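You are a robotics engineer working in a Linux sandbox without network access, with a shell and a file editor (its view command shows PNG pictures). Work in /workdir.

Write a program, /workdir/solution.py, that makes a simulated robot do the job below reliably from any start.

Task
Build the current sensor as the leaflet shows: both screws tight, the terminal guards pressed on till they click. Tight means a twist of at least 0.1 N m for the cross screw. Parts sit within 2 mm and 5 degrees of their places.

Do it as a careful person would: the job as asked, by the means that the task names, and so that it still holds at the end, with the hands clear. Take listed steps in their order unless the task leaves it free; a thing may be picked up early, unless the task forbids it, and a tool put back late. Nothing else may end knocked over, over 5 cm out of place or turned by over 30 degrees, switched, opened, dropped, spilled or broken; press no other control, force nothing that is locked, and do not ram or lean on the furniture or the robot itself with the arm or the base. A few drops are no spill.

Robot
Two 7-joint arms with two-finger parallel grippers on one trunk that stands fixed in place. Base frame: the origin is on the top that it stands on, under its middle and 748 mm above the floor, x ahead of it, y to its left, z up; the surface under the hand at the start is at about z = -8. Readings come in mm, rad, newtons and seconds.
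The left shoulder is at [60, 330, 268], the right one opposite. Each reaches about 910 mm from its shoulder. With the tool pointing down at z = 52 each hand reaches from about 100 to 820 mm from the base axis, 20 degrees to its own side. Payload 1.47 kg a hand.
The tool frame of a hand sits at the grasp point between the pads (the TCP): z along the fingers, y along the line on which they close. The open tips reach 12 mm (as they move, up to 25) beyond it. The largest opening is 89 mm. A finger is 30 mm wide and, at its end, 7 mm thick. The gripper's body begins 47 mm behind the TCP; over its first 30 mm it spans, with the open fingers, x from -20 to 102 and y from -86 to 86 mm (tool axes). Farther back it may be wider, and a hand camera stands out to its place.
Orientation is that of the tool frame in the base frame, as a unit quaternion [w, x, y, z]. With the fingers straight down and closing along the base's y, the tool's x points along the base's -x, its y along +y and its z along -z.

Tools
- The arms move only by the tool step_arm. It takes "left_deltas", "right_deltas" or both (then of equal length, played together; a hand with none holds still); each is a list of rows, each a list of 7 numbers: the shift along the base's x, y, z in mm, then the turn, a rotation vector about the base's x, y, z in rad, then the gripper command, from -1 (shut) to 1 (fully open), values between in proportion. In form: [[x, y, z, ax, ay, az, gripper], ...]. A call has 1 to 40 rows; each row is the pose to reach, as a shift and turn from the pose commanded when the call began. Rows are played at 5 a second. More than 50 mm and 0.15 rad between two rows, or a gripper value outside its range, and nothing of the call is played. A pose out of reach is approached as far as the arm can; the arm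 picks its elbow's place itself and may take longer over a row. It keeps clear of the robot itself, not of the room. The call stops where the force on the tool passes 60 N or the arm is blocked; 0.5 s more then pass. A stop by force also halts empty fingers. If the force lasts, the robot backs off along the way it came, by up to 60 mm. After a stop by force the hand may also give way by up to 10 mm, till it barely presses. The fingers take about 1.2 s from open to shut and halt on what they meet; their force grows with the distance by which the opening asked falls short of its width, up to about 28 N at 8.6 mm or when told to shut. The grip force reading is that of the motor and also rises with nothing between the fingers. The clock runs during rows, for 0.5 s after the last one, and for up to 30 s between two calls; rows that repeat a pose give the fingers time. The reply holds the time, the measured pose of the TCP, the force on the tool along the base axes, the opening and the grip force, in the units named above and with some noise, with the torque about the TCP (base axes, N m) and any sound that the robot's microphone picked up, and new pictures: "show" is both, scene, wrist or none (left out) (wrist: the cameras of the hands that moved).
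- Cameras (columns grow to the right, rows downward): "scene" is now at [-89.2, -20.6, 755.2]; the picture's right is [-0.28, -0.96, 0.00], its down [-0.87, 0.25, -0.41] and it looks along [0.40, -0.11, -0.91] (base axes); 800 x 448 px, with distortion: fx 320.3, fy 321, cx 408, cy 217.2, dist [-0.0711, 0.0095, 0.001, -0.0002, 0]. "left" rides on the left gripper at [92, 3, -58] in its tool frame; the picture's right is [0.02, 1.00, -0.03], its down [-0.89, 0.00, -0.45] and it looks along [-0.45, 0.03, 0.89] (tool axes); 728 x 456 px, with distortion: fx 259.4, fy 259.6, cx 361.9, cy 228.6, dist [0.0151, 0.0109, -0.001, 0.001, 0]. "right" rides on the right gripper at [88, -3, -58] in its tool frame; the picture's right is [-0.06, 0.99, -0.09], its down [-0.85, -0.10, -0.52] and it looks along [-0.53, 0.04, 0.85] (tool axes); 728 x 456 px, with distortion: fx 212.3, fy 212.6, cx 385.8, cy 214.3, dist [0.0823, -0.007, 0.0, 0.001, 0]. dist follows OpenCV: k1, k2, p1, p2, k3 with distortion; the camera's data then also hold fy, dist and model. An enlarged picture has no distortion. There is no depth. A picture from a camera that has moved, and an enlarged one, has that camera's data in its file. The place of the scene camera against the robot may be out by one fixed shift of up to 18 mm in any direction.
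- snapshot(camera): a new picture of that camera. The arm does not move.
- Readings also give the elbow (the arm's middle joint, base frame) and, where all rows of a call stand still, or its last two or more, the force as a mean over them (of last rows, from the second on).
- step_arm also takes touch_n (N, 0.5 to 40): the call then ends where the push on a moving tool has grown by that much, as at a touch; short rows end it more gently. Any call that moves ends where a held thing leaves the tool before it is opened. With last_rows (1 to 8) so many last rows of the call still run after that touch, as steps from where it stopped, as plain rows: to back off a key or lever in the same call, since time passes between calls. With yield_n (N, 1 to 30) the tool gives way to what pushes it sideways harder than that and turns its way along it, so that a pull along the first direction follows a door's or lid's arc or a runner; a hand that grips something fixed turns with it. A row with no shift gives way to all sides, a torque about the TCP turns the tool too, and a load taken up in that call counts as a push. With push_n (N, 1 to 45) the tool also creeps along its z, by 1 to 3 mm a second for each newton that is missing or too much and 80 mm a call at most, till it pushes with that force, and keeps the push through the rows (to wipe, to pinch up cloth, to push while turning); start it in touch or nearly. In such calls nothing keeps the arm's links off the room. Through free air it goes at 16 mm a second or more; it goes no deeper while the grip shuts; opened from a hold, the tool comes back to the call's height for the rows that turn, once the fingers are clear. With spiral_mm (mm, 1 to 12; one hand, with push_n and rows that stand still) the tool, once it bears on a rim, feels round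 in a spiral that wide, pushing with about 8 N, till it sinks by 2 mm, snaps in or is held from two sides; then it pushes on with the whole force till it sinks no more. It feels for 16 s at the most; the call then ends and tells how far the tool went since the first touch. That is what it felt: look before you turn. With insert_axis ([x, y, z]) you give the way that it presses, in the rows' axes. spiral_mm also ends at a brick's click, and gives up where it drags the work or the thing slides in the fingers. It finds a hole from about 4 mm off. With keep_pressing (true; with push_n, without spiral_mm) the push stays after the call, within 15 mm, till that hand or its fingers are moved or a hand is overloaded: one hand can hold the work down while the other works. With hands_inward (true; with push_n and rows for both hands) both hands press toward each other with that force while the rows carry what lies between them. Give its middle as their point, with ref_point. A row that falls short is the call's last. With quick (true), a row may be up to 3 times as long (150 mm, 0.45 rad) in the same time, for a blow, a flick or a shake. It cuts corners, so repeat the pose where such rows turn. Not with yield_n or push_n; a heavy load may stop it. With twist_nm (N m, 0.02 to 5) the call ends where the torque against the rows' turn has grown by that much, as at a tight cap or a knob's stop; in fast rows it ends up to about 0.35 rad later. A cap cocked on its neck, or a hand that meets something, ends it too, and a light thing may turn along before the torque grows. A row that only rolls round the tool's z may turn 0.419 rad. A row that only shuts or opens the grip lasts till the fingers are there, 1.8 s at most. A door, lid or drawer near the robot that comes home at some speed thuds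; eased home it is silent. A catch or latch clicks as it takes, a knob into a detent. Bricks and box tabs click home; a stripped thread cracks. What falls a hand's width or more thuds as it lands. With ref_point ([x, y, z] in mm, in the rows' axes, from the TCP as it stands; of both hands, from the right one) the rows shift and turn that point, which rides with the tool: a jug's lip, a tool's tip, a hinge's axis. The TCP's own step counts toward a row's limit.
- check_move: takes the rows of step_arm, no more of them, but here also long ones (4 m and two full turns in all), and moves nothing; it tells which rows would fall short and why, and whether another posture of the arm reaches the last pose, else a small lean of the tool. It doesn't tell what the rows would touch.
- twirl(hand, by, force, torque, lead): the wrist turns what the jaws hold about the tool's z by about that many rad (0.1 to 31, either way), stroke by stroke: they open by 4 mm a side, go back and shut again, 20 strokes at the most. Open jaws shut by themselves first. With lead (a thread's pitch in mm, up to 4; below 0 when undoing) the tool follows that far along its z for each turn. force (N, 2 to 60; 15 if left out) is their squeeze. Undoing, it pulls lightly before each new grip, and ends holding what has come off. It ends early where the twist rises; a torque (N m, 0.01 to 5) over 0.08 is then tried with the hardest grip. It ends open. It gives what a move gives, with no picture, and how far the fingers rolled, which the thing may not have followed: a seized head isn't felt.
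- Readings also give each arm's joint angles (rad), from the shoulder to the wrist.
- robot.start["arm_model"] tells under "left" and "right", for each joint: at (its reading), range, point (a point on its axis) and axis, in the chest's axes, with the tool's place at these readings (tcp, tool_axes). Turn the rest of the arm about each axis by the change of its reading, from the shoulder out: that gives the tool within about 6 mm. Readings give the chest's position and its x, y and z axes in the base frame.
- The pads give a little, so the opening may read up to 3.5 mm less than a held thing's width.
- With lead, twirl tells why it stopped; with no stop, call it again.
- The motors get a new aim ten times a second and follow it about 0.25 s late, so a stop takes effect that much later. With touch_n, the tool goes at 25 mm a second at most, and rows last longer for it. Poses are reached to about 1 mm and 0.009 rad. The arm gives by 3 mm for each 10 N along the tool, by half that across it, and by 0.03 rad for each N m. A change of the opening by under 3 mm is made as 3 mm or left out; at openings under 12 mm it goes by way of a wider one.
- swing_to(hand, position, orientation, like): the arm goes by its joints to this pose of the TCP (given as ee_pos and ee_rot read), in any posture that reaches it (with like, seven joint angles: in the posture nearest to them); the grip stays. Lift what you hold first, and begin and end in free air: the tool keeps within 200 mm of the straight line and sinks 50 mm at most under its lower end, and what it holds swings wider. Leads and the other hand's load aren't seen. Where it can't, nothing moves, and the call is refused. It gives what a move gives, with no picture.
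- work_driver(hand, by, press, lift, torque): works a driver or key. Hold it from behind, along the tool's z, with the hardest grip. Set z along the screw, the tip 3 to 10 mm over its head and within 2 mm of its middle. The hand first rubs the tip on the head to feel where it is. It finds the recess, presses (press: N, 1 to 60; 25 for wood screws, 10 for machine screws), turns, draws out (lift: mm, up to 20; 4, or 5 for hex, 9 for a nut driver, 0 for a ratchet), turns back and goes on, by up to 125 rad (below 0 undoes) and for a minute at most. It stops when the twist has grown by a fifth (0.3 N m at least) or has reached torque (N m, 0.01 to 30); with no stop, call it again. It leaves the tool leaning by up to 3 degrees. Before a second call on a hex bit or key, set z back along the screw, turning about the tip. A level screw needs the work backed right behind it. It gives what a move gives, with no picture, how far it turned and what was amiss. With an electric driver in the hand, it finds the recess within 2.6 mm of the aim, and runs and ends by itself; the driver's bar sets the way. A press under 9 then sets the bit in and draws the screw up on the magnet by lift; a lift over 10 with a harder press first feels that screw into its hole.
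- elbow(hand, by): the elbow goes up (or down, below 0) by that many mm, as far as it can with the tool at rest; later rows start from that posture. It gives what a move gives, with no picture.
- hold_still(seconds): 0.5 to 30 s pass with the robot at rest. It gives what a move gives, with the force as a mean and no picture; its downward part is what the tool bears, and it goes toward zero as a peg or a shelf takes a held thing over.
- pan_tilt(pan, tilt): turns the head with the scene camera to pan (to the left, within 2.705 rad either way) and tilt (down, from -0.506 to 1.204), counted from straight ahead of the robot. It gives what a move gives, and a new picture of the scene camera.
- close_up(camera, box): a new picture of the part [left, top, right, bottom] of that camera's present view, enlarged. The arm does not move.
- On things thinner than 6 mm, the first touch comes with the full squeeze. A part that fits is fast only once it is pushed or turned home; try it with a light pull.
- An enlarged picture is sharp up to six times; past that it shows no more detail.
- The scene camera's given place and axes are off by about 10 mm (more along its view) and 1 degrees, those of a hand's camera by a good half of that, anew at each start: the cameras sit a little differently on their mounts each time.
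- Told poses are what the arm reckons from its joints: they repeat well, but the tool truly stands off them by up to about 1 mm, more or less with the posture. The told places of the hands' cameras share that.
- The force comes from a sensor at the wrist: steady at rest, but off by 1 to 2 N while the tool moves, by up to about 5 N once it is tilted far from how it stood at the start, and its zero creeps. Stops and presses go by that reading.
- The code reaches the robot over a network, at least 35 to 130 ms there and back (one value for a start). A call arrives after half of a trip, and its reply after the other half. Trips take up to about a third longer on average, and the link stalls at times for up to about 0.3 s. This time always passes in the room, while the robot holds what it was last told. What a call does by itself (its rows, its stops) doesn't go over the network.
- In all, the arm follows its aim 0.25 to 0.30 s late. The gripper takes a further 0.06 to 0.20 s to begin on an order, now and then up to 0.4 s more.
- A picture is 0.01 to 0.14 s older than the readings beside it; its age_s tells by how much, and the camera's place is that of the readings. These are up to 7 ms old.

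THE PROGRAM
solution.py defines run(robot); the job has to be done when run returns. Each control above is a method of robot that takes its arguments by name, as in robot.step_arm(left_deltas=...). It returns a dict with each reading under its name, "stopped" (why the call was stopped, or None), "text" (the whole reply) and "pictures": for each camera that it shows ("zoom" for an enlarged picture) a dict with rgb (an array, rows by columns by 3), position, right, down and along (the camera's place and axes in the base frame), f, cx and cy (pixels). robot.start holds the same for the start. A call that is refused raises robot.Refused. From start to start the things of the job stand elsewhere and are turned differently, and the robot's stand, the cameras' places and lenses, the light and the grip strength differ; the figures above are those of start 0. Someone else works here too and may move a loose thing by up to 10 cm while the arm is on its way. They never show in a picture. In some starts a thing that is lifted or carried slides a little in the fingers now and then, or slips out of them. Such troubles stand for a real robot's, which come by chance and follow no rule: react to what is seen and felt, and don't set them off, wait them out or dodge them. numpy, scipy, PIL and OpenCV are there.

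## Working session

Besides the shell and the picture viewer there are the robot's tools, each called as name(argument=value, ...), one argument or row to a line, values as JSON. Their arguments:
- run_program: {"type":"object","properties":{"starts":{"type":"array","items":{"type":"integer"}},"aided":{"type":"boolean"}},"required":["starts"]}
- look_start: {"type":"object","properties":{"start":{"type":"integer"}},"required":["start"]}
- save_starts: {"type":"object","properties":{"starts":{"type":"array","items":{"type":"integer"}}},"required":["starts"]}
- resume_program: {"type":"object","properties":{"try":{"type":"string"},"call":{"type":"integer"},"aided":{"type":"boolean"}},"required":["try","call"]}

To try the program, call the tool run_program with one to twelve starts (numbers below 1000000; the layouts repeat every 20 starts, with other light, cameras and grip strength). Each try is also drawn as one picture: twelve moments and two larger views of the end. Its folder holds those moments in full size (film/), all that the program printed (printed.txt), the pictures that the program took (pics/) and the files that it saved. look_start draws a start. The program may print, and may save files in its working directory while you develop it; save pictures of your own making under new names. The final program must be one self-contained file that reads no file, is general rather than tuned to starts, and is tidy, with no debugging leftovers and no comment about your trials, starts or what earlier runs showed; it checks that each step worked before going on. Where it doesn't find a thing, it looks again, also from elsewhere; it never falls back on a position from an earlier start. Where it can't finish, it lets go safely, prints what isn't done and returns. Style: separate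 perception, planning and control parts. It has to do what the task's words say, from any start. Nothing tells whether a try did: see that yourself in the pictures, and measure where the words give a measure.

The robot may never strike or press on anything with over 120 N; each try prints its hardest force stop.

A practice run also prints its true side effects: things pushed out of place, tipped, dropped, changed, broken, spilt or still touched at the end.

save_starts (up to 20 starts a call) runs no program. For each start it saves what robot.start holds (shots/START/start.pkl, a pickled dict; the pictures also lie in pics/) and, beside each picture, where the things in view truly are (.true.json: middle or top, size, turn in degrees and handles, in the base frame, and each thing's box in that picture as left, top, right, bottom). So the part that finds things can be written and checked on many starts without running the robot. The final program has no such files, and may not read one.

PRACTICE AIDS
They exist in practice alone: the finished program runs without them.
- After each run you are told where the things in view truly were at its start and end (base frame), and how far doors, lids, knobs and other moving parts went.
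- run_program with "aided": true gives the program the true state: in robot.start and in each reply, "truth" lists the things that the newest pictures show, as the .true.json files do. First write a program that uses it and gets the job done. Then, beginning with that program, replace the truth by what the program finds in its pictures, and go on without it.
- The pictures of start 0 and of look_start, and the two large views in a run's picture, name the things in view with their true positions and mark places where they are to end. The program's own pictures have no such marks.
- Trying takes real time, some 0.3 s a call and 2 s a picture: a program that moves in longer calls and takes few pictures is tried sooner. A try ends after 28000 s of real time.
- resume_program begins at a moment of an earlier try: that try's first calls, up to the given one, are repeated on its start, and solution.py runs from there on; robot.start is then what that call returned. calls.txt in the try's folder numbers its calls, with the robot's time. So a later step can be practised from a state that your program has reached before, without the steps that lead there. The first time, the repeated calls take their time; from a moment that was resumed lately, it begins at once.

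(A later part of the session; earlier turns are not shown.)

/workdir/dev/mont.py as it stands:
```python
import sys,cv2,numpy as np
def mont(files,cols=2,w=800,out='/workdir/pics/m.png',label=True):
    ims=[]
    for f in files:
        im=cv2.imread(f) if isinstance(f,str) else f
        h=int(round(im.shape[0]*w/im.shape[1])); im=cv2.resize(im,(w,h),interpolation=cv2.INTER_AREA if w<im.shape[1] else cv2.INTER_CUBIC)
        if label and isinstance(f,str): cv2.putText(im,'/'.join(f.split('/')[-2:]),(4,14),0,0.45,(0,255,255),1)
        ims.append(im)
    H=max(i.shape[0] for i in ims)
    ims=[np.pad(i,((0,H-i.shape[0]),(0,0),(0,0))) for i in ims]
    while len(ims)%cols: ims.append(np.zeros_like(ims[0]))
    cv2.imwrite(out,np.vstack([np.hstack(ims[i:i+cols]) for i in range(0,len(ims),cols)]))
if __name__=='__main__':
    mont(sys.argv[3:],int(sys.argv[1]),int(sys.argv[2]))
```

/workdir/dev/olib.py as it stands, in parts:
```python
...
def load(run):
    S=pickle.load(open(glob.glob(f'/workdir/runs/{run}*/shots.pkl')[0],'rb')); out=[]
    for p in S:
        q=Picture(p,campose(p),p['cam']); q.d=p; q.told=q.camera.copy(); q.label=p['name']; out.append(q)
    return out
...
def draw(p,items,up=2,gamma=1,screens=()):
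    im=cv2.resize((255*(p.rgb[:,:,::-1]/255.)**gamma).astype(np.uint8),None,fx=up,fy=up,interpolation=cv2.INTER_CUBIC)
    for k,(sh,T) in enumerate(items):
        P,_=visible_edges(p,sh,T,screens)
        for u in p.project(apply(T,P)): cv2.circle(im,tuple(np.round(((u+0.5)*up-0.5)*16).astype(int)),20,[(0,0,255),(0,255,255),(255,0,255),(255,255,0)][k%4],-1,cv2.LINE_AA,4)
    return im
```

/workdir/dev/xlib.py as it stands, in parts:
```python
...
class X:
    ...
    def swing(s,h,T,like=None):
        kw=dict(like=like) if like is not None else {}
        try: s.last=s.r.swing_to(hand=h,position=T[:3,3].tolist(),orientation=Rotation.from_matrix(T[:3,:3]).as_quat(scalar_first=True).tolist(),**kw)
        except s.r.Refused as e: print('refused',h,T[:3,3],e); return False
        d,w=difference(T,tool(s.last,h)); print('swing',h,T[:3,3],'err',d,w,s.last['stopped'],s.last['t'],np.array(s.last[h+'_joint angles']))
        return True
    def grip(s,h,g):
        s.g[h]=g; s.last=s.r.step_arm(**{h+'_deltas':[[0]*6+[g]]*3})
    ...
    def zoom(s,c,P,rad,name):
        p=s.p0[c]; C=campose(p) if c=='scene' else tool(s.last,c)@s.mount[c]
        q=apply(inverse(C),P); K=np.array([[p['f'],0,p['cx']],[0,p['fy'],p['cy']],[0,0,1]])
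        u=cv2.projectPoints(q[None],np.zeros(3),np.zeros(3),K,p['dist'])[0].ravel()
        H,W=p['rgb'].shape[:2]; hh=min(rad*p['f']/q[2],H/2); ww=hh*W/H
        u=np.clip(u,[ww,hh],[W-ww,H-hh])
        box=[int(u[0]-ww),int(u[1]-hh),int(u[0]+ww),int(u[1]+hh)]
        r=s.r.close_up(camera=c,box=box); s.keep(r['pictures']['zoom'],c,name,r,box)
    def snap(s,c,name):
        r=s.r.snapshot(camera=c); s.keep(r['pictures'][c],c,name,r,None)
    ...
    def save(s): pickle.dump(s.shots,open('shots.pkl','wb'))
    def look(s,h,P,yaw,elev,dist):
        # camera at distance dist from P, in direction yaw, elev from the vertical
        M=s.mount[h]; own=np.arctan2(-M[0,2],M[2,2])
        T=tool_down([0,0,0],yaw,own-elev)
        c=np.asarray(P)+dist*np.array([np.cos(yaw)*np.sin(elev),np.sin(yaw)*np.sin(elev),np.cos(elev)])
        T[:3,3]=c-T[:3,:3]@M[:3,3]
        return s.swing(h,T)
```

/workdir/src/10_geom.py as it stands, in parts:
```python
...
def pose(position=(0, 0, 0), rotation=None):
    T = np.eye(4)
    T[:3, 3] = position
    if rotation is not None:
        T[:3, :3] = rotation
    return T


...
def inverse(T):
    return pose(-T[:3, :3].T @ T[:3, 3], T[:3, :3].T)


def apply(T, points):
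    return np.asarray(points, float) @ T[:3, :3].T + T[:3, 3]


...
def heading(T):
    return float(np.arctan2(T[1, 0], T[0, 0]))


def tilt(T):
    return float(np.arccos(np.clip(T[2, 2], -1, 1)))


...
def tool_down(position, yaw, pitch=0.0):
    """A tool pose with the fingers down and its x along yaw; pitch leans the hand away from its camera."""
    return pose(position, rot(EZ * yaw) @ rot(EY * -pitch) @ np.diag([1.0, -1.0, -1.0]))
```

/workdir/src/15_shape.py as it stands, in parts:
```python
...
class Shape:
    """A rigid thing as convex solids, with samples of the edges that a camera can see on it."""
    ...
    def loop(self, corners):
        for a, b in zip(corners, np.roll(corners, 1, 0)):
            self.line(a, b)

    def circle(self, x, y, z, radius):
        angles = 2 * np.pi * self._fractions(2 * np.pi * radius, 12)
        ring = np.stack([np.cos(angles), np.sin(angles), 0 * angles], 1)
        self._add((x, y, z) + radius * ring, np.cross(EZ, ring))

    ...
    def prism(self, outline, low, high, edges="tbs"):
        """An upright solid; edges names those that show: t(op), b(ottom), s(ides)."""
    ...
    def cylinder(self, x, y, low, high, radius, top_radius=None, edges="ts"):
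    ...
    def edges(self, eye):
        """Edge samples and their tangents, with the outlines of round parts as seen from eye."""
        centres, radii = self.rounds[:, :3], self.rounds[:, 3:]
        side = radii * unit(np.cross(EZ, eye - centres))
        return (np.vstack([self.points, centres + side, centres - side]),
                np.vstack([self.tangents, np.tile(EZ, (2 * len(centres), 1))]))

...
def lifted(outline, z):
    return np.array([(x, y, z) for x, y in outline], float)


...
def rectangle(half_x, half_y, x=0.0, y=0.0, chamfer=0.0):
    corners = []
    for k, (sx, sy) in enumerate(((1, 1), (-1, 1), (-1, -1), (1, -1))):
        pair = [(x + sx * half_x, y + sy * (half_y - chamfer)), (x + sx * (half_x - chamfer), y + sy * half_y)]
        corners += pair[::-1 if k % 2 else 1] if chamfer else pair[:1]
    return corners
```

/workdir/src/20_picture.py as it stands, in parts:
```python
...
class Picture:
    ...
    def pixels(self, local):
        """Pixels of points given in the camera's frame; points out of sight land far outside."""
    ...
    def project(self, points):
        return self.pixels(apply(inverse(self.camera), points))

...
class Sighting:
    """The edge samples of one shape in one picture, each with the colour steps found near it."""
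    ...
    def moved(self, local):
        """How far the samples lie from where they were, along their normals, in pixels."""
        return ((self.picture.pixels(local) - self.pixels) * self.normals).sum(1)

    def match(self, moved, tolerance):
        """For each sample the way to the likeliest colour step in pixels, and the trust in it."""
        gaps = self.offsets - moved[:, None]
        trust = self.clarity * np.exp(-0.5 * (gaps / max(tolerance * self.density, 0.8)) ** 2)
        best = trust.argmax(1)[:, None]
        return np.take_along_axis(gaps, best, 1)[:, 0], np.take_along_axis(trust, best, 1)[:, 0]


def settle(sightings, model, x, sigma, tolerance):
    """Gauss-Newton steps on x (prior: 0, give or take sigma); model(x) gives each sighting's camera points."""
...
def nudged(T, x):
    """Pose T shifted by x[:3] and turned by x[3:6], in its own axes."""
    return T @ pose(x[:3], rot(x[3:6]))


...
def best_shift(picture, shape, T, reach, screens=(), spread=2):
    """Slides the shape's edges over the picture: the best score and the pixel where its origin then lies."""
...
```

View /workdir/pics/m.png

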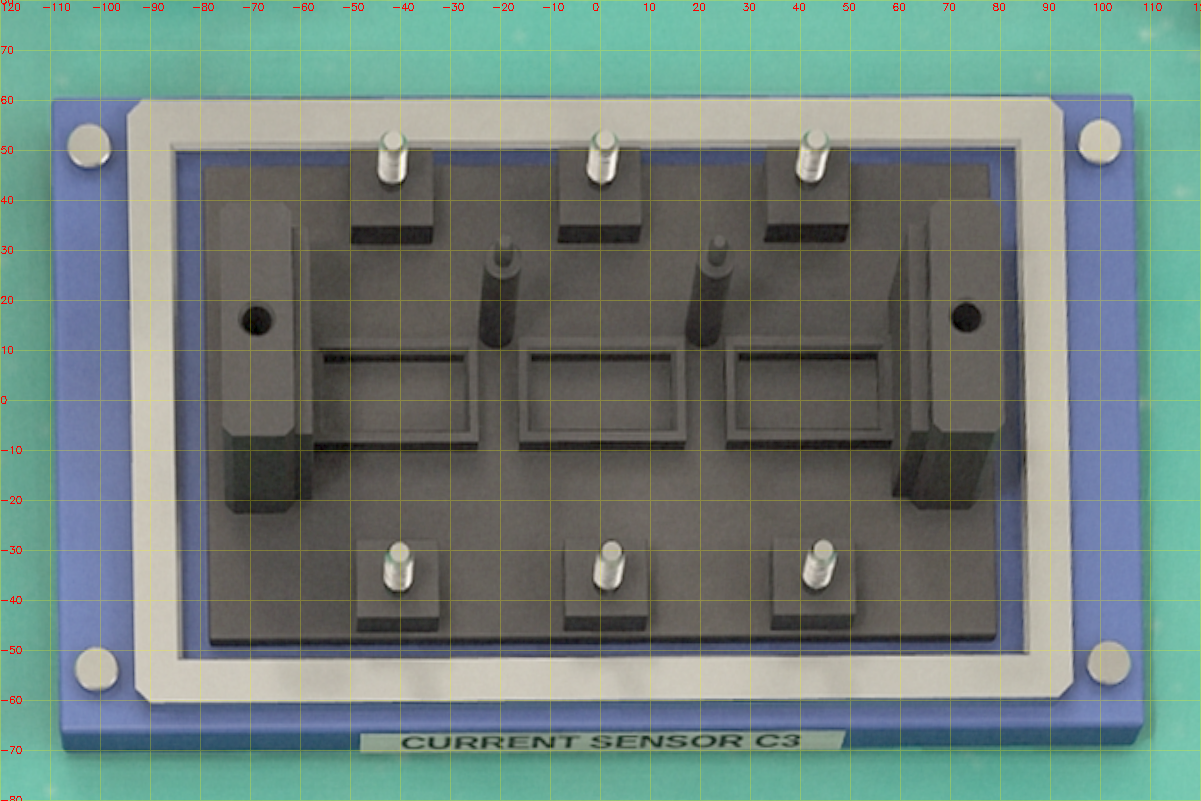

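```bash
cd /workdir; cat > dev/dimfit.py <<'EOF'
from types import SimpleNamespace as NS
PM=(-1,1)
def m_base(d):
    s=Shape(2.5)
    s.prism(rectangle(d.hx,d.hy),0,d.t,'t')
    for k in (-1,0,1):
        x=k*d.pitch
        s.loop(lifted(rectangle(d.pox,d.poy,x),d.rim)); s.loop(lifted(rectangle(d.pix,d.piy,x),d.rim))
        for y in (-d.sy,d.sy):
            s.prism(rectangle(d.ped,d.pedy,x,y),d.t,d.pedz,'ts')
            s.cylinder(x,y,d.pedz,d.sz-1,d.sr,edges='s'); s.circle(x,y,d.sz,d.sr2)
    for k in PM:
        s.cylinder(k*d.px,d.py,d.t,d.pz,d.pr); s.cylinder(k*d.px,d.py,d.pz,d.pz2,d.pr2,edges='s')
        s.prism(rectangle(d.thx,d.thy,k*d.tx,0,d.tc),d.t,d.tz,'ts')
        s.prism(rectangle((d.tx-d.thx-d.lx)/2,d.ly,k*(d.tx-d.thx+d.lx)/2),d.t,d.lz,'ts')
        s.circle(k*d.holex,0,d.tz,d.holer)
    return s
d_base=dict(hx=80,hy=48.5,t=3,pitch=42,pox=17,poy=10.7,pix=14.6,piy=8.3,rim=6,sy=40,ped=8.3,pedy=8.3,pedz=10,sz=21,sr=2.5,sr2=2,px=21,py=16,pz=28,pr=3.5,pz2=33,pr2=2,thx=7.2,thy=23,tx=71,tc=2,tz=33,lx=60,ly=20.5,lz=28,holex=71,holer=3)
def m_fix(d):
    s=Shape(4)
    s.prism(rectangle(d.hx,d.hy),-d.t,0,'tbs')
    s.loop(lifted(rectangle(d.ox,d.oy,chamfer=d.c),d.h)); s.loop(lifted(rectangle(d.ix,d.iy),d.h))
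    for k in PM:
        s.prism(rectangle((d.ox-d.ix)/2,d.oy-d.c,k*(d.ox+d.ix)/2),0,d.h,''); s.prism(rectangle(d.ox-d.c,(d.oy-d.iy)/2,0,k*(d.oy+d.iy)/2),0,d.h,'')
        for j in PM: s.cylinder(k*d.px,j*d.py,0,d.pz,d.pr,edges='t')
    return s
d_fix=dict(hx=110,hy=64.5,t=10,ox=95,oy=61,c=3,ix=86,iy=52,h=8,px=103,py=53.5,pz=2,pr=4.3)
def dimfit(pics,objs,mount,reaches,viewsig=(0.3,0.002),mountsig=(5,0.02),dimsig=1.0,verbose=True):
    """objs: list of dict(f,d,T,sig,[fixed],[pics],[hand]); mount: dict cam->6 vector (updated)"""
    cams=sorted(set(p.name for p in pics))
    for p in pics:
        if not hasattr(p,'e'): p.e=np.zeros(6)
    x=[];sig=[]
    for c in cams: x+=list(mount[c]); sig+=[mountsig[0]]*3+[mountsig[1]]*3
    for p in pics: x+=list(p.e); sig+=[viewsig[0]]*3+[viewsig[1]]*3 if p.name!='scene' else [0]*6
    for o in objs:
        o['i']=len(x); x+=[0]*(6+len(o['d'])); sig+=list(o['sig'])+[0 if k in o.get('fixed',()) else dimsig for k in o['d']]
    x=np.array(x,float); sig=np.array(sig,float)
    def tool(p,i,x): return nudged(p.d['tools'][p.name],x[6*(len(cams)+i):][:6])
    def cam(p,i,x):
        m=x[6*cams.index(p.name):][:6]
        if p.name=='scene': return nudged(p.told,m)
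        return nudged(tool(p,i,x)@inverse(p.d['tools'][p.name])@p.told,m)
    cache={}
    def shape(o,x):
        v=x[o['i']+6:][:len(o['d'])]; key=(o['i'],v.tobytes())
        if key not in cache: cache[key]=o['f'](NS(**{k:a+b for (k,a),b in zip(o['d'].items(),v)}))
        return cache[key]
    def opose(o,p,i,x):
        T=nudged(o['T'],x[o['i']:])
        if 'hand' in o: T=(tool(p,i,x) if o['hand']==p.name else p.d['tools'][o['hand']])@T
        return T
    for reach in reaches:
        S=[]
        for i,p in enumerate(pics):
            p.camera=cam(p,i,x)
            for o in objs:
                if 'pics' in o and p not in o['pics']: continue
                T=opose(o,p,i,x); sh=shape(o,x)
                s=Sighting(p,sh,T,reach,[(shape(q,x),opose(q,p,i,x)) for q in objs if q is not o and ('pics' not in q or p in q['pics'])])
                if len(s.points)==0: continue
                s.eye=apply(inverse(T),p.eye); s.idx=cKDTree(sh.edges(s.eye)[0]).query(s.points)[1]; s.o=o; s.i=i; S.append(s)
        def model(x): 
            C=[inverse(cam(p,i,x)) for i,p in enumerate(pics)]
            return [apply(C[s.i]@opose(s.o,s.picture,s.i,x),shape(s.o,x).edges(s.eye)[0][s.idx]) for s in S]
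        x,doubt=settle(S,model,x,sig,reach/3)
        tr=np.concatenate([s.match(s.moved(p),0.25)[1] for s,p in zip(S,model(x))])
    print('support %.2f'%tr.mean())
    for c in cams: mount[c]=x[6*cams.index(c):][:6]
    for i,p in enumerate(pics): p.e=x[6*(len(cams)+i):][:6]; p.camera=cam(p,i,x)
    for o in objs:
        o['shape']=shape(o,x); o['T']=nudged(o['T'],x[o['i']:])
        dd=doubt[o['i']+6:]
        o['d']={k:float(a+b) for (k,a),b in zip(o['d'].items(),x[o['i']+6:])}
        if verbose: print(o['f'].__name__,o['T'][:3,3],'yaw %.2f tilt %.2f'%(np.degrees(heading(o['T'])),np.degrees(tilt(o['T']))),', '.join(f'{k}={v:.2f}'+('?' if e>0.15 else '') for (k,v),e in zip(o['d'].items(),dd)))
    if verbose:
        for c in cams: print('mount',c,mount[c][:3],np.degrees(mount[c][3:]))
EOF
cat > dev/t2.py <<'EOF'
exec(open('/workdir/dev/olib.py').read()); exec(open('/workdir/dev/dimfit.py').read())
P=load('004'); pics=P[:8]
T=pose([345,-49,9],rot(EZ*np.radians(-86)))
F=dict(f=m_fix,d=d_fix,T=T,sig=[5,5,5,.01,.01,.05]); B=dict(f=m_base,d=d_base,T=T,sig=[5,5,5,.01,.01,.05],fixed=['t'])
sh=m_fix(NS(**d_fix)); U=[]
for p in pics:
    sc,u=best_shift(p,sh,T,15,spread=4); U.append(u); print(sc,u-p.project(T[:3,3]))
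def res(x): return np.concatenate([p.pixels(apply(inverse(nudged(p.told,x)),T[:3,3]))-u for p,u in zip(pics,U)]+[x/np.array([5,5,5,.01,.01,.01])*3])
m=least_squares(res,np.zeros(6)).x; print(m)
mount={'left':m}
dimfit(pics,[F],mount,[4,3,2,1.5,1])
dimfit(pics,[F,B],mount,[3,2,2,1.5,1,1,0.6,0.6],viewsig=(0.5,0.003))
for p in pics: print(p.d['tools']['left'][:3,:3]@p.e[:3],np.degrees(p.d['tools']['left'][:3,:3]@p.e[3:]))
cv2.imwrite('pics/m.png',np.vstack([draw(pics[k],[(F['shape'],F['T']),(B['shape'],B['T'])],gamma=0.6) for k in (2,)]))
pickle.dump((mount,F['d'],B['d'],F['T'],B['T']),open('dev/cal14.pkl','wb'))
EOF
time python3 dev/t2.py
```

```text
0.522028923034668 [  8. -36.]
0.7265398502349854 [-8.  0.]
0.5838748216629028 [-20. -28.]
0.5587455630302429 [ 12. -32.]
0.6968186497688293 [-12.  -4.]
0.5984490513801575 [-20. -24.]
0.5304141044616699 [-20. -16.]
0.7098488807678223 [ -8. -40.]
[ 3.23  7.54 -5.79 -0.01  0.    0.  ]Traceback (most recent call last):
  File "/workdir/dev/t2.py", line 11, in <module>
    dimfit(pics,[F],mount,[4,3,2,1.5,1])
    ~~~~~~^^^^^^^^^^^^^^^^^^^^^^^^^^^^^^
  File "<string>", line 67, in dimfit
  File "<string>", line 65, in model
IndexError: index 695 is out of bounds for axis 0 with size 692

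real	0m1.219s
user	0m1.292s
sys	0m0.278s
```

View /workdir/pics/m.png

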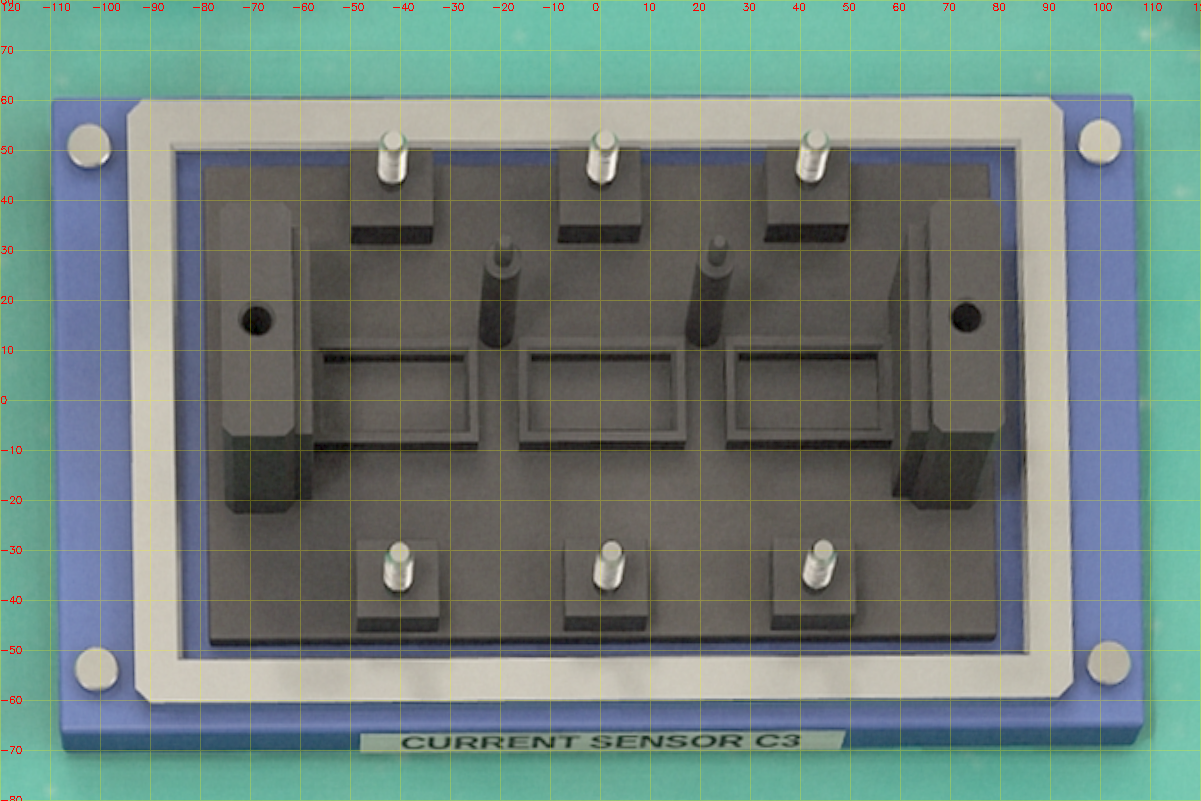

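```bash
cd /workdir; python3 - <<'EOF'
s=open('dev/dimfit.py').read()
s=s.replace("PM=(-1,1)\n","""PM=(-1,1)
_of=Shape._fractions
def frozen(o,d):
    rec=o.setdefault('counts',[]); k=[0]
    def fr(self,l,least=1):
        if k[0]>=len(rec): rec.append(_of(self,l,least))
        k[0]+=1; return rec[k[0]-1]
    Shape._fractions=fr
    try: return o['f'](d)
    finally: Shape._fractions=_of
""",1)
s=s.replace("cache[key]=o['f'](NS(","cache[key]=frozen(o,NS(")
open('dev/dimfit.py','w').write(s)
EOF
time python3 dev/t2.py | tail -n +10
```

```text
support 0.58
m_fix [344.34 -49.15  11.43] yaw -86.80 tilt 0.67 hx=105.88?, hy=62.63?, t=8.63?, ox=95.84?, oy=64.05?, c=1.63?, ix=85.06?, iy=54.91?, h=7.71?, px=103.20?, py=54.10?, pz=1.64?, pr=2.71
mount left [ 3.43  8.97 -6.58] [ 0.01 -0.    0.44]
support 0.64
m_fix [344.26 -48.51   7.29] yaw -86.62 tilt 0.17 hx=102.88?, hy=61.61?, t=8.63?, ox=99.61?, oy=64.41?, c=3.16?, ix=83.57?, iy=55.27?, h=5.99?, px=103.16?, py=54.19?, pz=2.02?, pr=1.52
m_base [344.38 -48.46   9.24] yaw -86.59 tilt 0.08 hx=79.31?, hy=50.81?, t=3.00, pitch=43.33?, pox=16.36, poy=9.36, pix=16.36, piy=9.36, rim=3.83, sy=41.75, ped=8.67, pedy=9.01, pedz=6.70, sz=13.98, sr=1.28, sr2=1.82, px=22.04, py=14.70, pz=28.24?, pr=3.77, pz2=33.00?, pr2=1.88, thx=9.25, thy=23.58, tx=71.07?, tc=2.02, tz=32.55, lx=61.79?, ly=21.43, lz=28.27, holex=67.57?, holer=2.16
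mount left [ 4.36  6.9  -1.47] [ 0.03 -0.25  0.11]
[ 0.16 -0.02  0.16] [-0.06  0.03 -0.02]
[-0.09 -0.36 -0.02] [0.13 0.04 0.03]
[ 0.49  0.07 -0.18] [-0.06  0.07  0.06]
[-0.16  0.15 -0.11] [-0.03 -0.11 -0.01]
[0.15 0.44 0.15] [-0.1   0.06  0.01]
[-0.37 -0.28 -0.11] [ 0.09 -0.08 -0.01]
[-0.34  0.03  0.06] [-0.07 -0.06 -0.01]
[ 0.16 -0.04  0.09] [ 0.06  0.13 -0.04]
real	0m6.102s
user	0m7.542s
sys	0m0.283s
```

```bash
cd /workdir; python3 - <<'EOF'
import re
s=open('dev/dimfit.py').read()
s=re.sub(r"d_base=.*","d_base=dict(hx=81,hy=49,t=2.9,pitch=43.2,pox=17.2,poy=10.7,pix=14.7,piy=8.2,rim=5.9,sy=41.5,ped=8.6,pedy=8.3,pedz=8.8,sz=19,sr=2.8,sr2=2,px=21.6,py=14.7,pz=28,pr=3.8,pz2=32,pr2=2,thx=7.2,thy=23,tx=70.6,tc=2,tz=33.3,lx=60,ly=20.5,lz=28,holex=70.6,holer=2.8)",s)
s=re.sub(r"d_fix=.*","d_fix=dict(hx=112,hy=65,t=10,ox=96.5,oy=62,c=3,ix=87.5,iy=53,h=4,px=104.5,py=54.3,pz=1.5,pr=4.3)",s)
open('dev/dimfit.py','w').write(s)
EOF
cat > dev/t2.py <<'EOF'
exec(open('/workdir/dev/olib.py').read()); exec(open('/workdir/dev/dimfit.py').read())
P=load('004'); pics=P[:8]
T=pose([344.4,-48.5,9],rot(EZ*np.radians(-86.6)))
F=dict(f=m_fix,d=d_fix,T=T,sig=[5,5,5,.01,.01,.05]); B=dict(f=m_base,d=d_base,T=T,sig=[5,5,5,.01,.01,.05],fixed=['t'])
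mount={'left':np.array([4.4,6.9,-1.5,0,-0.004,0.002])}
dimfit(pics,[F,B],mount,[3,2,1.5,1],dimsig=0,verbose=False)
dimfit(pics,[F,B],mount,[1.2,1,1,0.6,0.6],viewsig=(0.5,0.003),dimsig=0.5)
for p in pics: print(p.d['tools']['left'][:3,:3]@p.e[:3],np.degrees(p.d['tools']['left'][:3,:3]@p.e[3:]))
cv2.imwrite('pics/m.png',np.vstack([draw(pics[k],[(F['shape'],F['T']),(B['shape'],B['T'])],gamma=0.6) for k in (2,)]))
pickle.dump((mount,F['d'],B['d'],F['T'],B['T']),open('dev/cal14.pkl','wb'))
EOF
time python3 dev/t2.py
```

```text
support 0.51
support 0.76
m_fix [344.38 -48.49   8.7 ] yaw -86.35 tilt 0.05 hx=111.92?, hy=65.77, t=10.49?, ox=96.44?, oy=62.33, c=3.10, ix=87.62?, iy=53.49, h=4.39, px=104.40?, py=54.18, pz=2.42, pr=4.40
m_base [344.38 -48.51   8.93] yaw -86.34 tilt 0.12 hx=81.39, hy=49.31, t=2.90, pitch=42.54, pox=17.07, poy=10.74, pix=14.16, piy=8.78, rim=7.44, sy=41.44, ped=8.30, pedy=9.02, pedz=9.81, sz=19.52, sr=2.80, sr2=1.90, px=21.30, py=14.22, pz=27.70, pr=3.64, pz2=32.00?, pr2=1.83, thx=7.13, thy=23.27, tx=70.41, tc=1.93, tz=32.03, lx=59.69, ly=20.66, lz=27.94, holex=70.15, holer=2.87
mount left [3.5  6.6  5.05] [ 0.06 -0.11 -0.12]
[-0.03 -0.02  0.04] [-0.02 -0.05  0.  ]
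[-0.22  0.15 -0.1 ] [ 0.01 -0.02  0.02]
[ 0.08 -0.11 -0.16] [-0.02 -0.02  0.03]
[0.12 0.02 0.02] [0.02 0.01 0.  ]
[-0.04 -0.07  0.09] [ 0.01 -0.04  0.02]
[ 0.16  0.12 -0.05] [-0.02  0.07 -0.04]
[ 0.03 -0.02  0.05] [-0.04  0.04 -0.02]
[-0.09 -0.08  0.12] [ 0.05  0.01 -0.01]
real	0m4.279s
user	0m5.471s
sys	0m0.156s
```

View /workdir/pics/m.png

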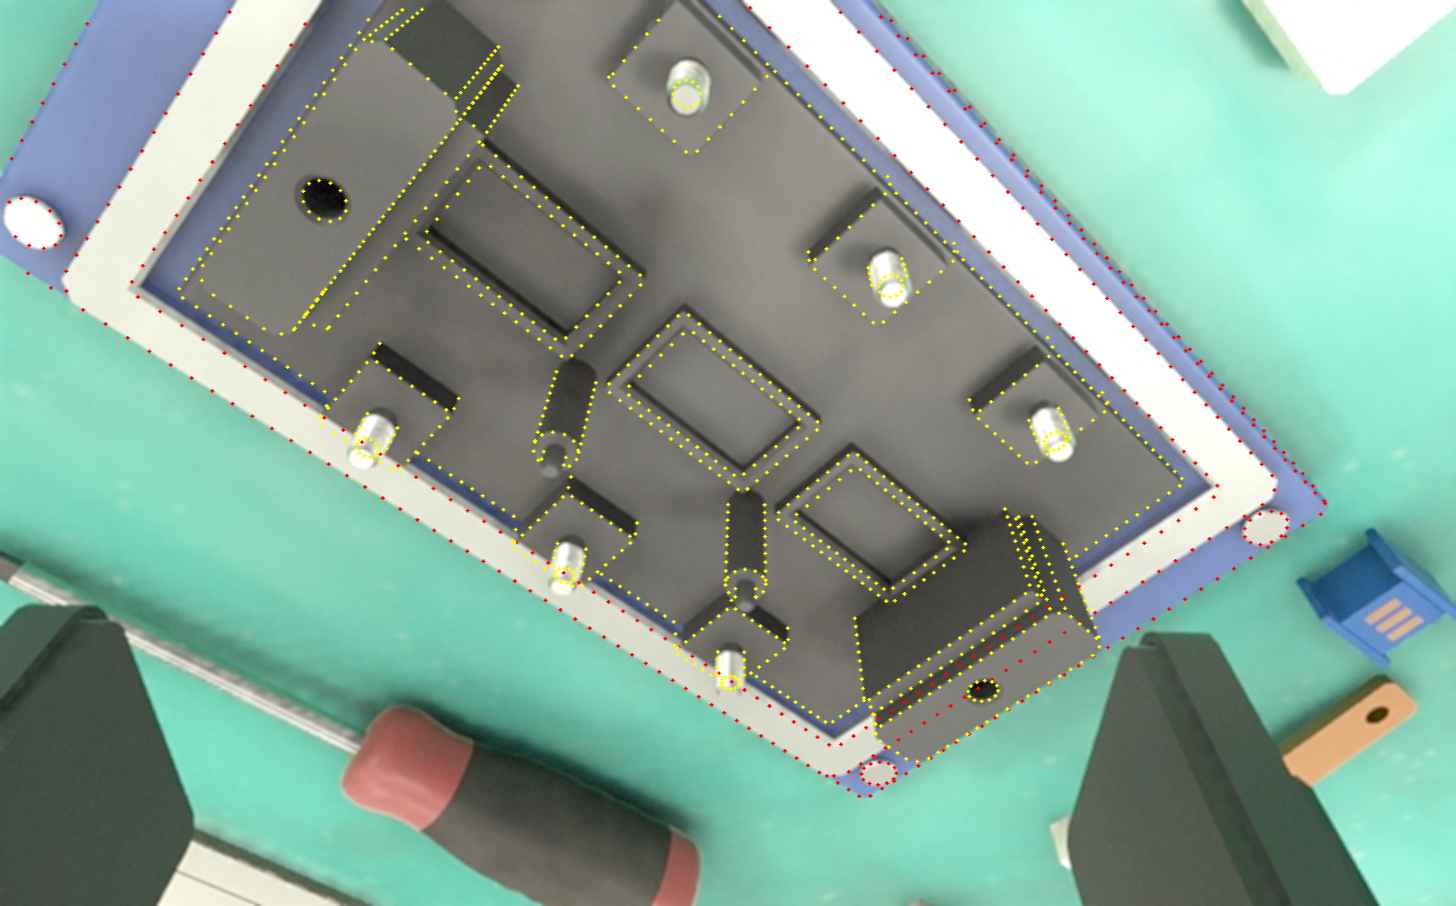

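```bash
cd /workdir; cat > solution.py <<'EOF'
exec(open('/workdir/dev/xlib.py').read())
import builtins
def run(robot):
    global print
    log=open('log.txt','w'); print=lambda *a: builtins.print(*a,file=log,flush=True)
    x=X(robot); D=np.radians
    x.swing('left',tool_down([300,450,280],D(0)))
    x.swing('right',tool_down([350,-250,250],D(0)),[0.3,0,0,1.5,0,1.5,0])
    B=np.array([345,-49,20]); TB=pose([344.4,-48.5,9],rot(EZ*D(-86.35)))
    for yaw,el,d in [(50,10,200),(94,45,190),(135,35,190),(176,40,190),(-86,40,190),(-50,30,190),(4,45,190)]:
        if x.look('right',B,D(yaw),D(el),d):
            x.zoom('right',B,95,'base'); x.zoom('right',apply(TB,[8,18,12]),36,'basez')
    for yaw,el in [(60,10),(-20,45),(120,45)]:
        if x.look('right',[330,-255,5],D(yaw),D(el),200): x.zoom('right',[330,-255,5],60,'rack2')
    x.swing('right',tool_down([330,-80,190],D(0)))
    for yaw,el in [(-80,10),(-20,45),(-130,45),(60,40)]:
        if x.look('left',[390,195,5],D(yaw),D(el),200): x.zoom('left',[390,195,5],75,'rack1')
    G=[330,-80,190]
    for k,(yaw,el) in enumerate([(90,85),(150,85),(40,80)]):
        if x.look('left',G,D(yaw),D(el),270):
            for g in ([1,0,-0.6,-1] if k%2==0 else [-1,-0.6,0,1]):
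                x.grip('right',g); x.grip('right',g); x.zoom('left',[330,-80,200],48,'fing')
                if g in (1,-0.6): x.zoom('left',[345,-80,270],130,'hand')
    x.swing('right',tool_down([250,-450,200],D(-30)))
    for g in (1,0.5,0,-0.3,-0.6,-0.8,-1):
        x.grip('right',g); x.grip('right',g); print(g,x.last['right_finger_gap'],x.last['right_finger_force'])
        x.zoom('right',apply(tool(x.last,'right'),[0,0,5]),45 if g>0 else 30,'own')
    for yaw,el in [(10,70),(50,60)]:
        if x.look('left',[0,0,80],D(yaw),D(el),330): x.snap('left','mast')
    x.swing('left',tool_down([300,450,280],D(0)))
    x.swing('right',tool_down([-30,-130,200],D(-90)))
    x.snap('right','mast'); x.snap('scene','mast')
    x.save()
EOF
```

```text
(no output)
```

run_program(
  starts=[14],
  aided=true,
)

```text
start 14: the program ran to its end; ended at 125 s after 116 calls; force stops 0; side effects: none; picture: runs/005_start14/film.png
truly, at the start (base frame, mm): steel core middle [196.0, 63.0, 10.0], turned -153.0 degrees; copper bar middle [337.0, 253.0, 1.0], turned -89.0 degrees; sensing block middle [275.0, 93.0, 6.0], turned 100.0 degrees; steel core middle [431.0, 345.0, 10.0], turned -160.0 degrees; copper bar middle [464.0, 203.0, 8.0], turned -83.0 degrees; sensing block middle [155.0, 71.0, 6.0], turned 67.0 degrees; steel core middle [125.0, 177.0, 10.0], turned 64.0 degrees; copper bar middle [333.0, 137.0, 8.0], turned -85.0 degrees; sensing block middle [235.0, 199.0, 6.0], turned 12.0 degrees; long circuit board middle [328.0, -287.0, 16.0], turned -45.0 degrees; sensor hood middle [457.0, -255.0, 10.0], turned -94.0 degrees; cross screw middle [369.0, -387.0, 3.0], turned 161.0 degrees; terminal guard middle [237.0, -260.0, 6.0],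 turned -71.0 degrees; cross screw middle [252.0, -120.0, 3.0], turned -121.0 degrees; terminal guard middle [138.0, -124.0, 6.0], turned 111.0 degrees; current sensor base middle [345.0, -49.0, 26.0], turned -86.0 degrees
truly, at the end (base frame, mm): steel core middle [196.0, 63.0, 10.0], turned -153.0 degrees; copper bar middle [337.0, 253.0, 1.0], turned -89.0 degrees; sensing block middle [275.0, 93.0, 6.0], turned 100.0 degrees; steel core middle [431.0, 345.0, 10.0], turned -160.0 degrees; copper bar middle [464.0, 203.0, 8.0], turned -83.0 degrees; sensing block middle [155.0, 71.0, 6.0], turned 67.0 degrees; steel core middle [125.0, 177.0, 10.0], turned 64.0 degrees; copper bar middle [333.0, 137.0, 8.0], turned -85.0 degrees; sensing block middle [235.0, 199.0, 6.0], turned 12.0 degrees; long circuit board middle [328.0, -287.0, 16.0], turned -45.0 degrees; sensor hood middle [457.0, -255.0, 10.0], turned -94.0 degrees; cross screw middle [369.0, -387.0, 3.0], turned 161.0 degrees; terminal guard middle [237.0, -260.0, 6.0], turned -71.0 degrees; cross screw middle [252.0, -120.0, 3.0], turned -121.0 degrees; terminal guard middle [138.0, -124.0, 6.0], turned 111.0 degrees; heat sink middle [585.0, 520.0, 12.0], turned -89.0 degrees
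```

```bash
cd /workdir/runs/005_start14; grep -v "^swing" log.txt; ls x* | tr '\n' ' '; python3 ../../dev/mont.py 3 600 $(ls x*fing* | sed -n '1p;3p;4p;6p;8p') $(ls x*hand* | sed -n '1p;2p;3p;4p') $(ls x*own* | sed -n '1p;3p;5p') x*mast*
```

```text
1 88.7 0.0
0.5 66.7 0.0
0 45.0 0.0
-0.3 30.7 0.1
-0.6 18.0 0.1
-0.8 8.1 0.2
-1 0.0 22.6
x000_base.png x001_basez.png x002_base.png x003_basez.png x004_base.png x005_basez.png x006_base.png x007_basez.png x008_base.png x009_basez.png x010_base.png x011_basez.png x012_base.png x013_basez.png x014_rack2.png x015_rack2.png x016_rack2.png x017_rack1.png x018_rack1.png x019_rack1.png x020_rack1.png x021_fing.png x022_hand.png x023_fing.png x024_fing.png x025_hand.png x026_fing.png x027_fing.png x028_fing.png x029_hand.png x030_fing.png x031_fing.png x032_hand.png x033_fing.png x034_hand.png x035_fing.png x036_fing.png x037_hand.png x038_fing.png x039_own.png x040_own.png x041_own.png x042_own.png x043_own.png x044_own.png x045_own.png x046_mast.png x047_mast.png x048_mast.png x049_mast.png 
```

View /workdir/pics/m.png

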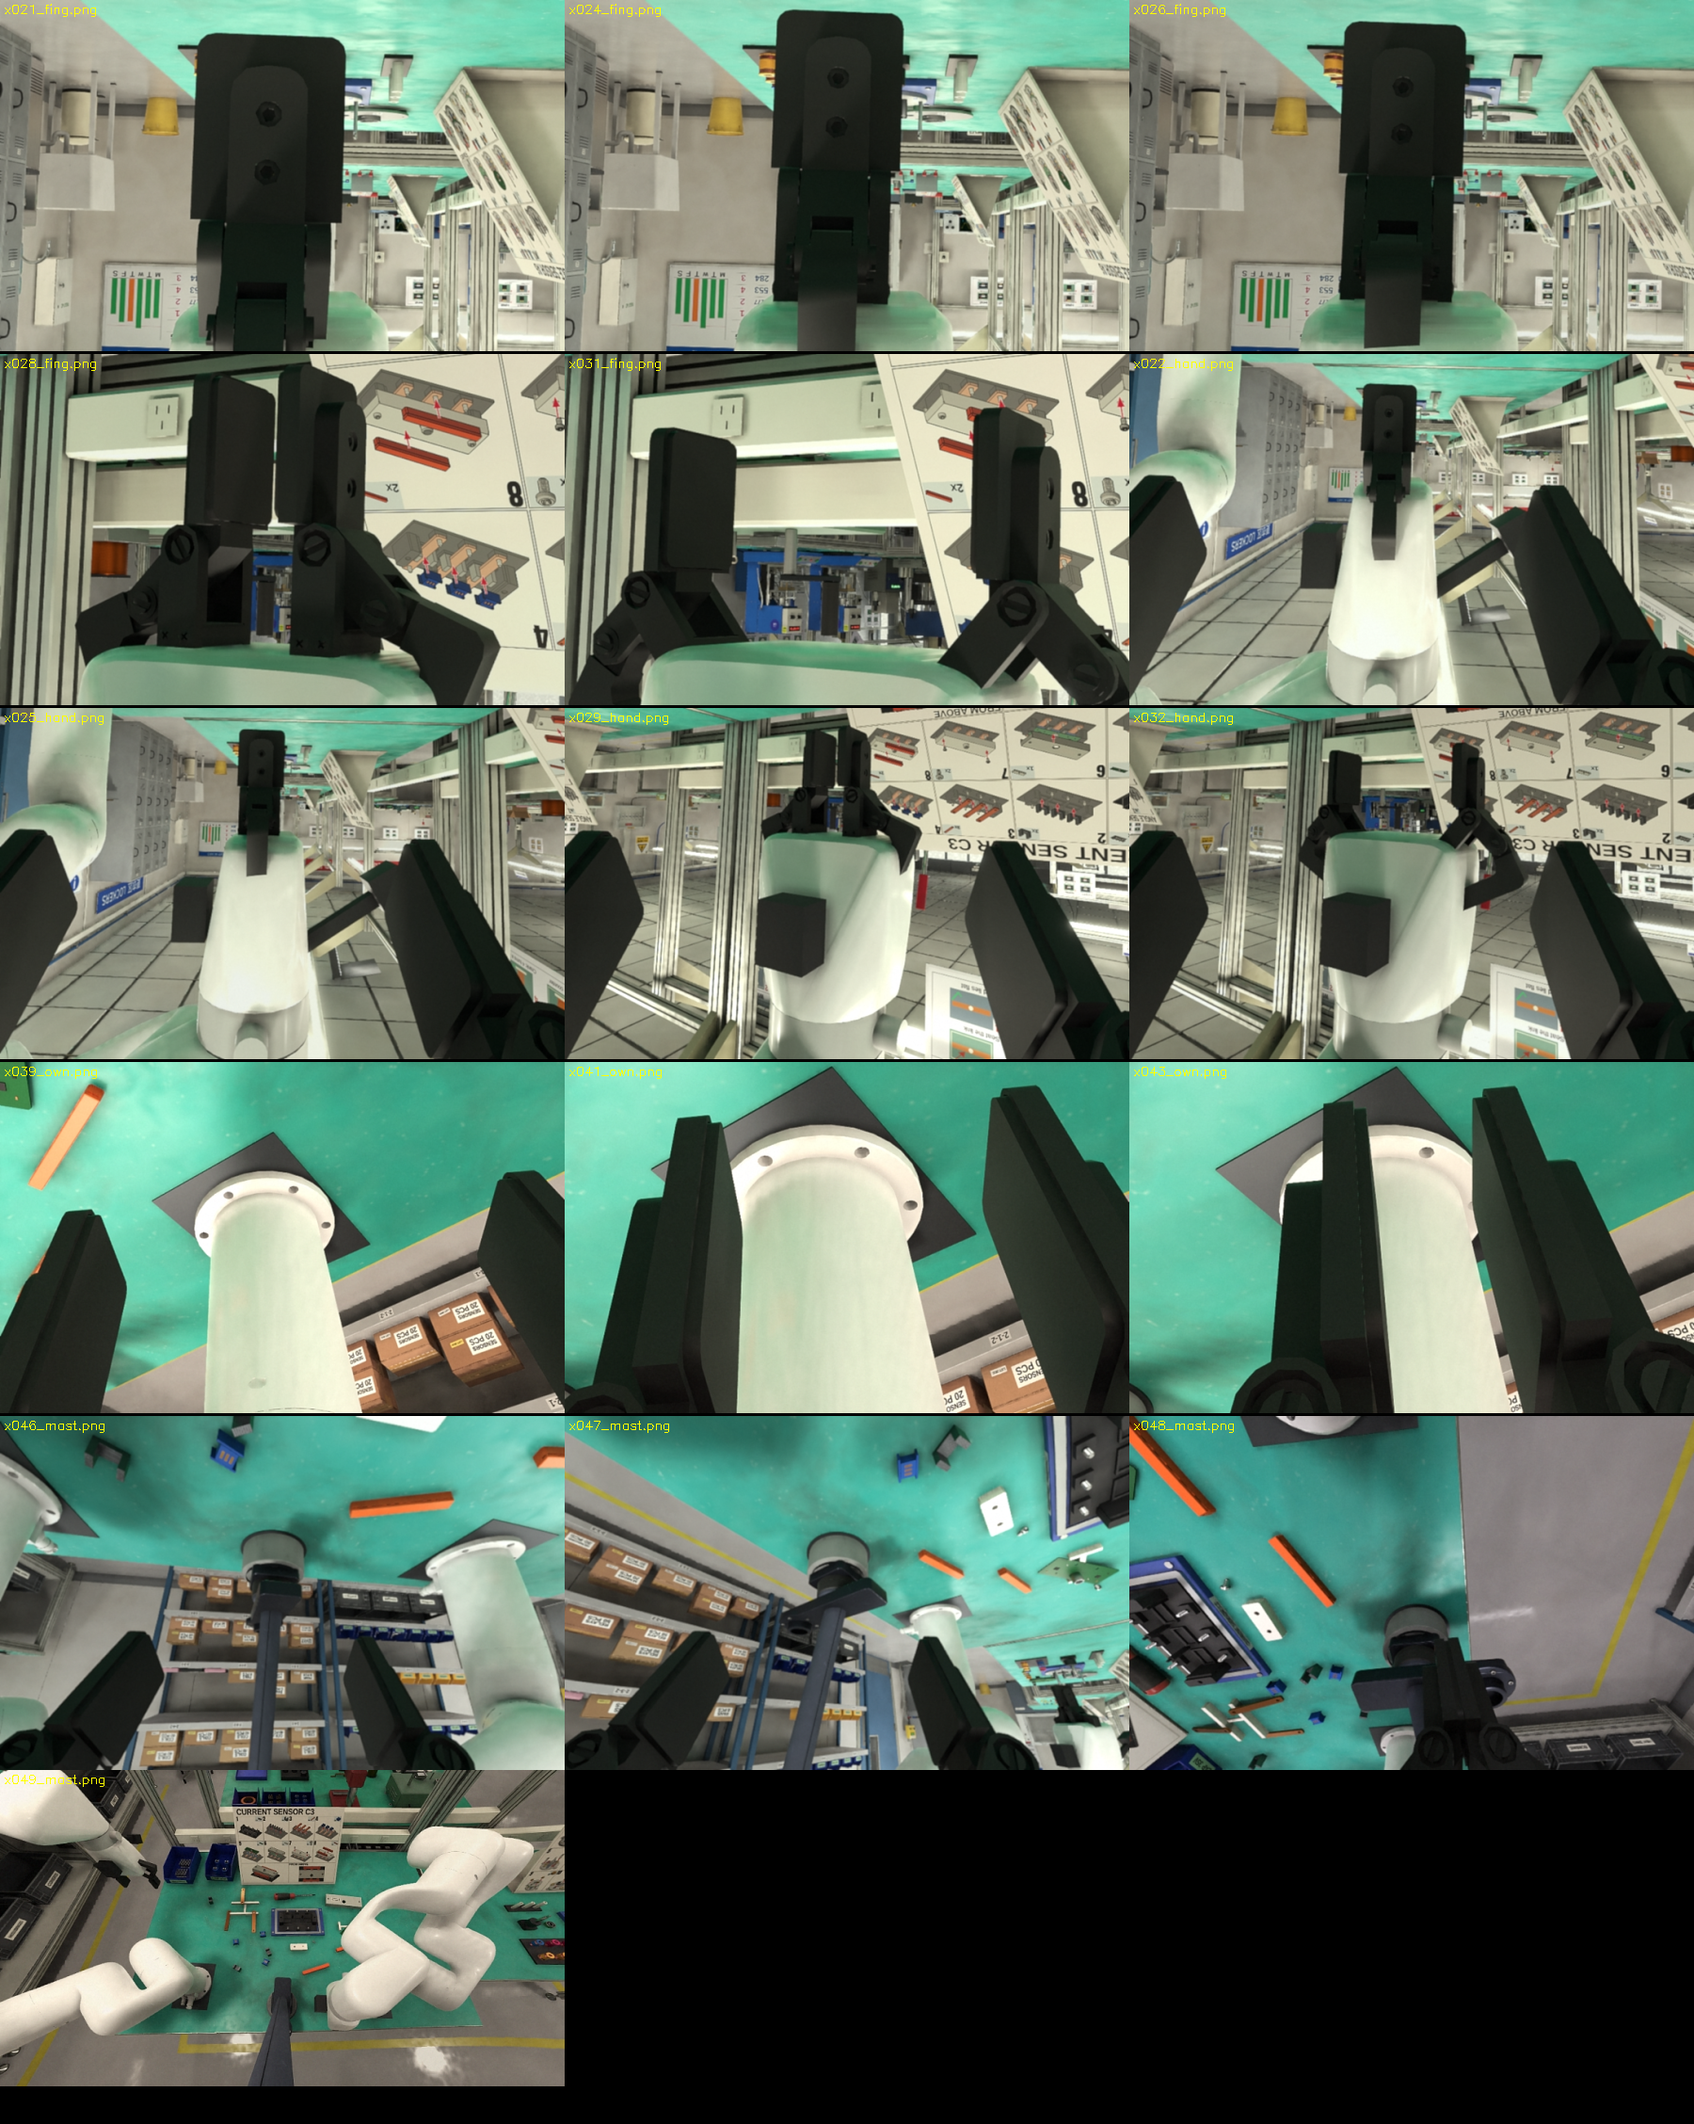

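```bash
cd /workdir; cat > dev/t3.py <<'EOF'
exec(open('/workdir/dev/olib.py').read()); exec(open('/workdir/dev/dimfit.py').read())
P=load('004'); Q=load('005')
mount,fd,bd,FT,BT=pickle.load(open('dev/cal14.pkl','rb'))
bd.update(sz=21.3,pix=14.5,piy=8.0,poy=10.6,rim=7.0,pedy=8.3,pedz=9.5,pz2=33)
F=dict(f=m_fix,d=fd,T=FT,sig=[5,5,5,.001,.001,.05]); B=dict(f=m_base,d=bd,T=BT,sig=[5,5,5,.001,.001,.05],fixed=['t'])
sh=m_fix(NS(**fd)); U=[]; R=Q[0:14:2]
for p in R:
    sc,u=best_shift(p,sh,FT,15,spread=4); U.append(u)
def res(x): return np.concatenate([p.pixels(apply(inverse(nudged(p.told,x)),FT[:3,3]))-u for p,u in zip(R,U)]+[x/np.array([5,5,5,.01,.01,.01])*3])
mount['right']=least_squares(res,np.zeros(6)).x
dimfit(R,[dict(F),dict(B)],mount,[4,3,2,1.5,1],dimsig=0,verbose=False)
pics=P[:8]+Q[:14]
dimfit(pics,[F,B],mount,[1.2,1,1,0.6,0.6,0.5],viewsig=(0.4,0.002),dimsig=0.5)
for p in P[:8]+R: print(p.name,p.d['tools'][p.name][:3,:3]@p.e[:3],np.degrees(p.d['tools'][p.name][:3,:3]@p.e[3:]))
cv2.imwrite('pics/m.png',np.vstack([draw(Q[k],[(B['shape'],B['T'])],gamma=0.6) for k in (7,)]))
pickle.dump((mount,F['d'],B['d'],F['T'],B['T']),open('dev/cal14b.pkl','wb'))
for h,pp in (('left',P[:8]),('right',R)):
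    f=dict(F);b=dict(B); dimfit(pp,[f,b],dict(mount),[1,0.6,0.6],dimsig=0,verbose=False); print(h,b['T'][:3,3],np.degrees(heading(b['T'])),np.std([p.e[:3] for p in pp]))
EOF
time python3 dev/t3.py
```

```text
support 0.67
support 0.77
m_fix [344.49 -48.8    8.65] yaw -86.35 tilt 0.05 hx=112.14?, hy=66.01, t=8.86, ox=96.47?, oy=62.35, c=3.08, ix=87.65?, iy=53.53, h=4.67, px=104.44?, py=54.20, pz=2.74, pr=4.38
m_base [344.52 -48.8    9.66] yaw -86.35 tilt 0.07 hx=81.22, hy=49.08, t=2.90, pitch=42.55, pox=17.08, poy=10.73, pix=14.21, piy=7.65, rim=6.85, sy=41.65, ped=8.34, pedy=9.31, pedz=9.53, sz=22.25, sr=2.81, sr2=1.89, px=21.28, py=14.19, pz=27.31, pr=3.73, pz2=33.00?, pr2=1.87, thx=7.13, thy=23.27, tx=70.44, tc=1.91, tz=31.55, lx=59.74, ly=20.70, lz=27.47, holex=70.10, holer=2.90
mount left [3.51 6.64 4.77] [ 0.04 -0.1  -0.12]
mount right [-2.66  3.15  8.26] [-0.02 -0.01 -0.22]
left [ 0.24 -0.3   0.05] [-0.06 -0.04 -0.  ]
left [-0.01 -0.11 -0.11] [0.02 0.01 0.02]
left [ 0.23 -0.32 -0.07] [-0.06 -0.01  0.02]
left [ 0.18 -0.25  0.07] [ 0.   -0.01 -0.01]
left [ 0.09 -0.35  0.07] [-0.01 -0.04  0.01]
left [ 0.21 -0.19 -0.08] [-0.02  0.08 -0.02]
left [ 0.1  -0.29  0.06] [-0.04  0.03 -0.02]
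left [ 0.03 -0.23  0.14] [ 0.04  0.02 -0.01]
right [-0.22 -0.09 -0.05] [ 0.04 -0.03 -0.02]
right [-0.04  0.1   0.16] [ 0.07 -0.01  0.04]
right [-0.22  0.14 -0.23] [ 0.01 -0.05  0.  ]
right [-0.07  0.27 -0.29] [ 0.03 -0.04  0.03]
right [-0.19  0.23 -0.15] [ 0.03 -0.05 -0.01]
right [ 0.09  0.15 -0.02] [-0.01  0.06  0.04]
right [-0.23  0.01 -0.03] [-0.02  0.    0.01]
support 0.76
left [344.4  -48.52   9.4 ] -86.33703951915408 0.07011194459789782
support 0.78
right [344.62 -48.95  10.01] -86.32087228828726 0.1120025067235834
real	0m14.304s
user	0m16.323s
sys	0m0.813s
```

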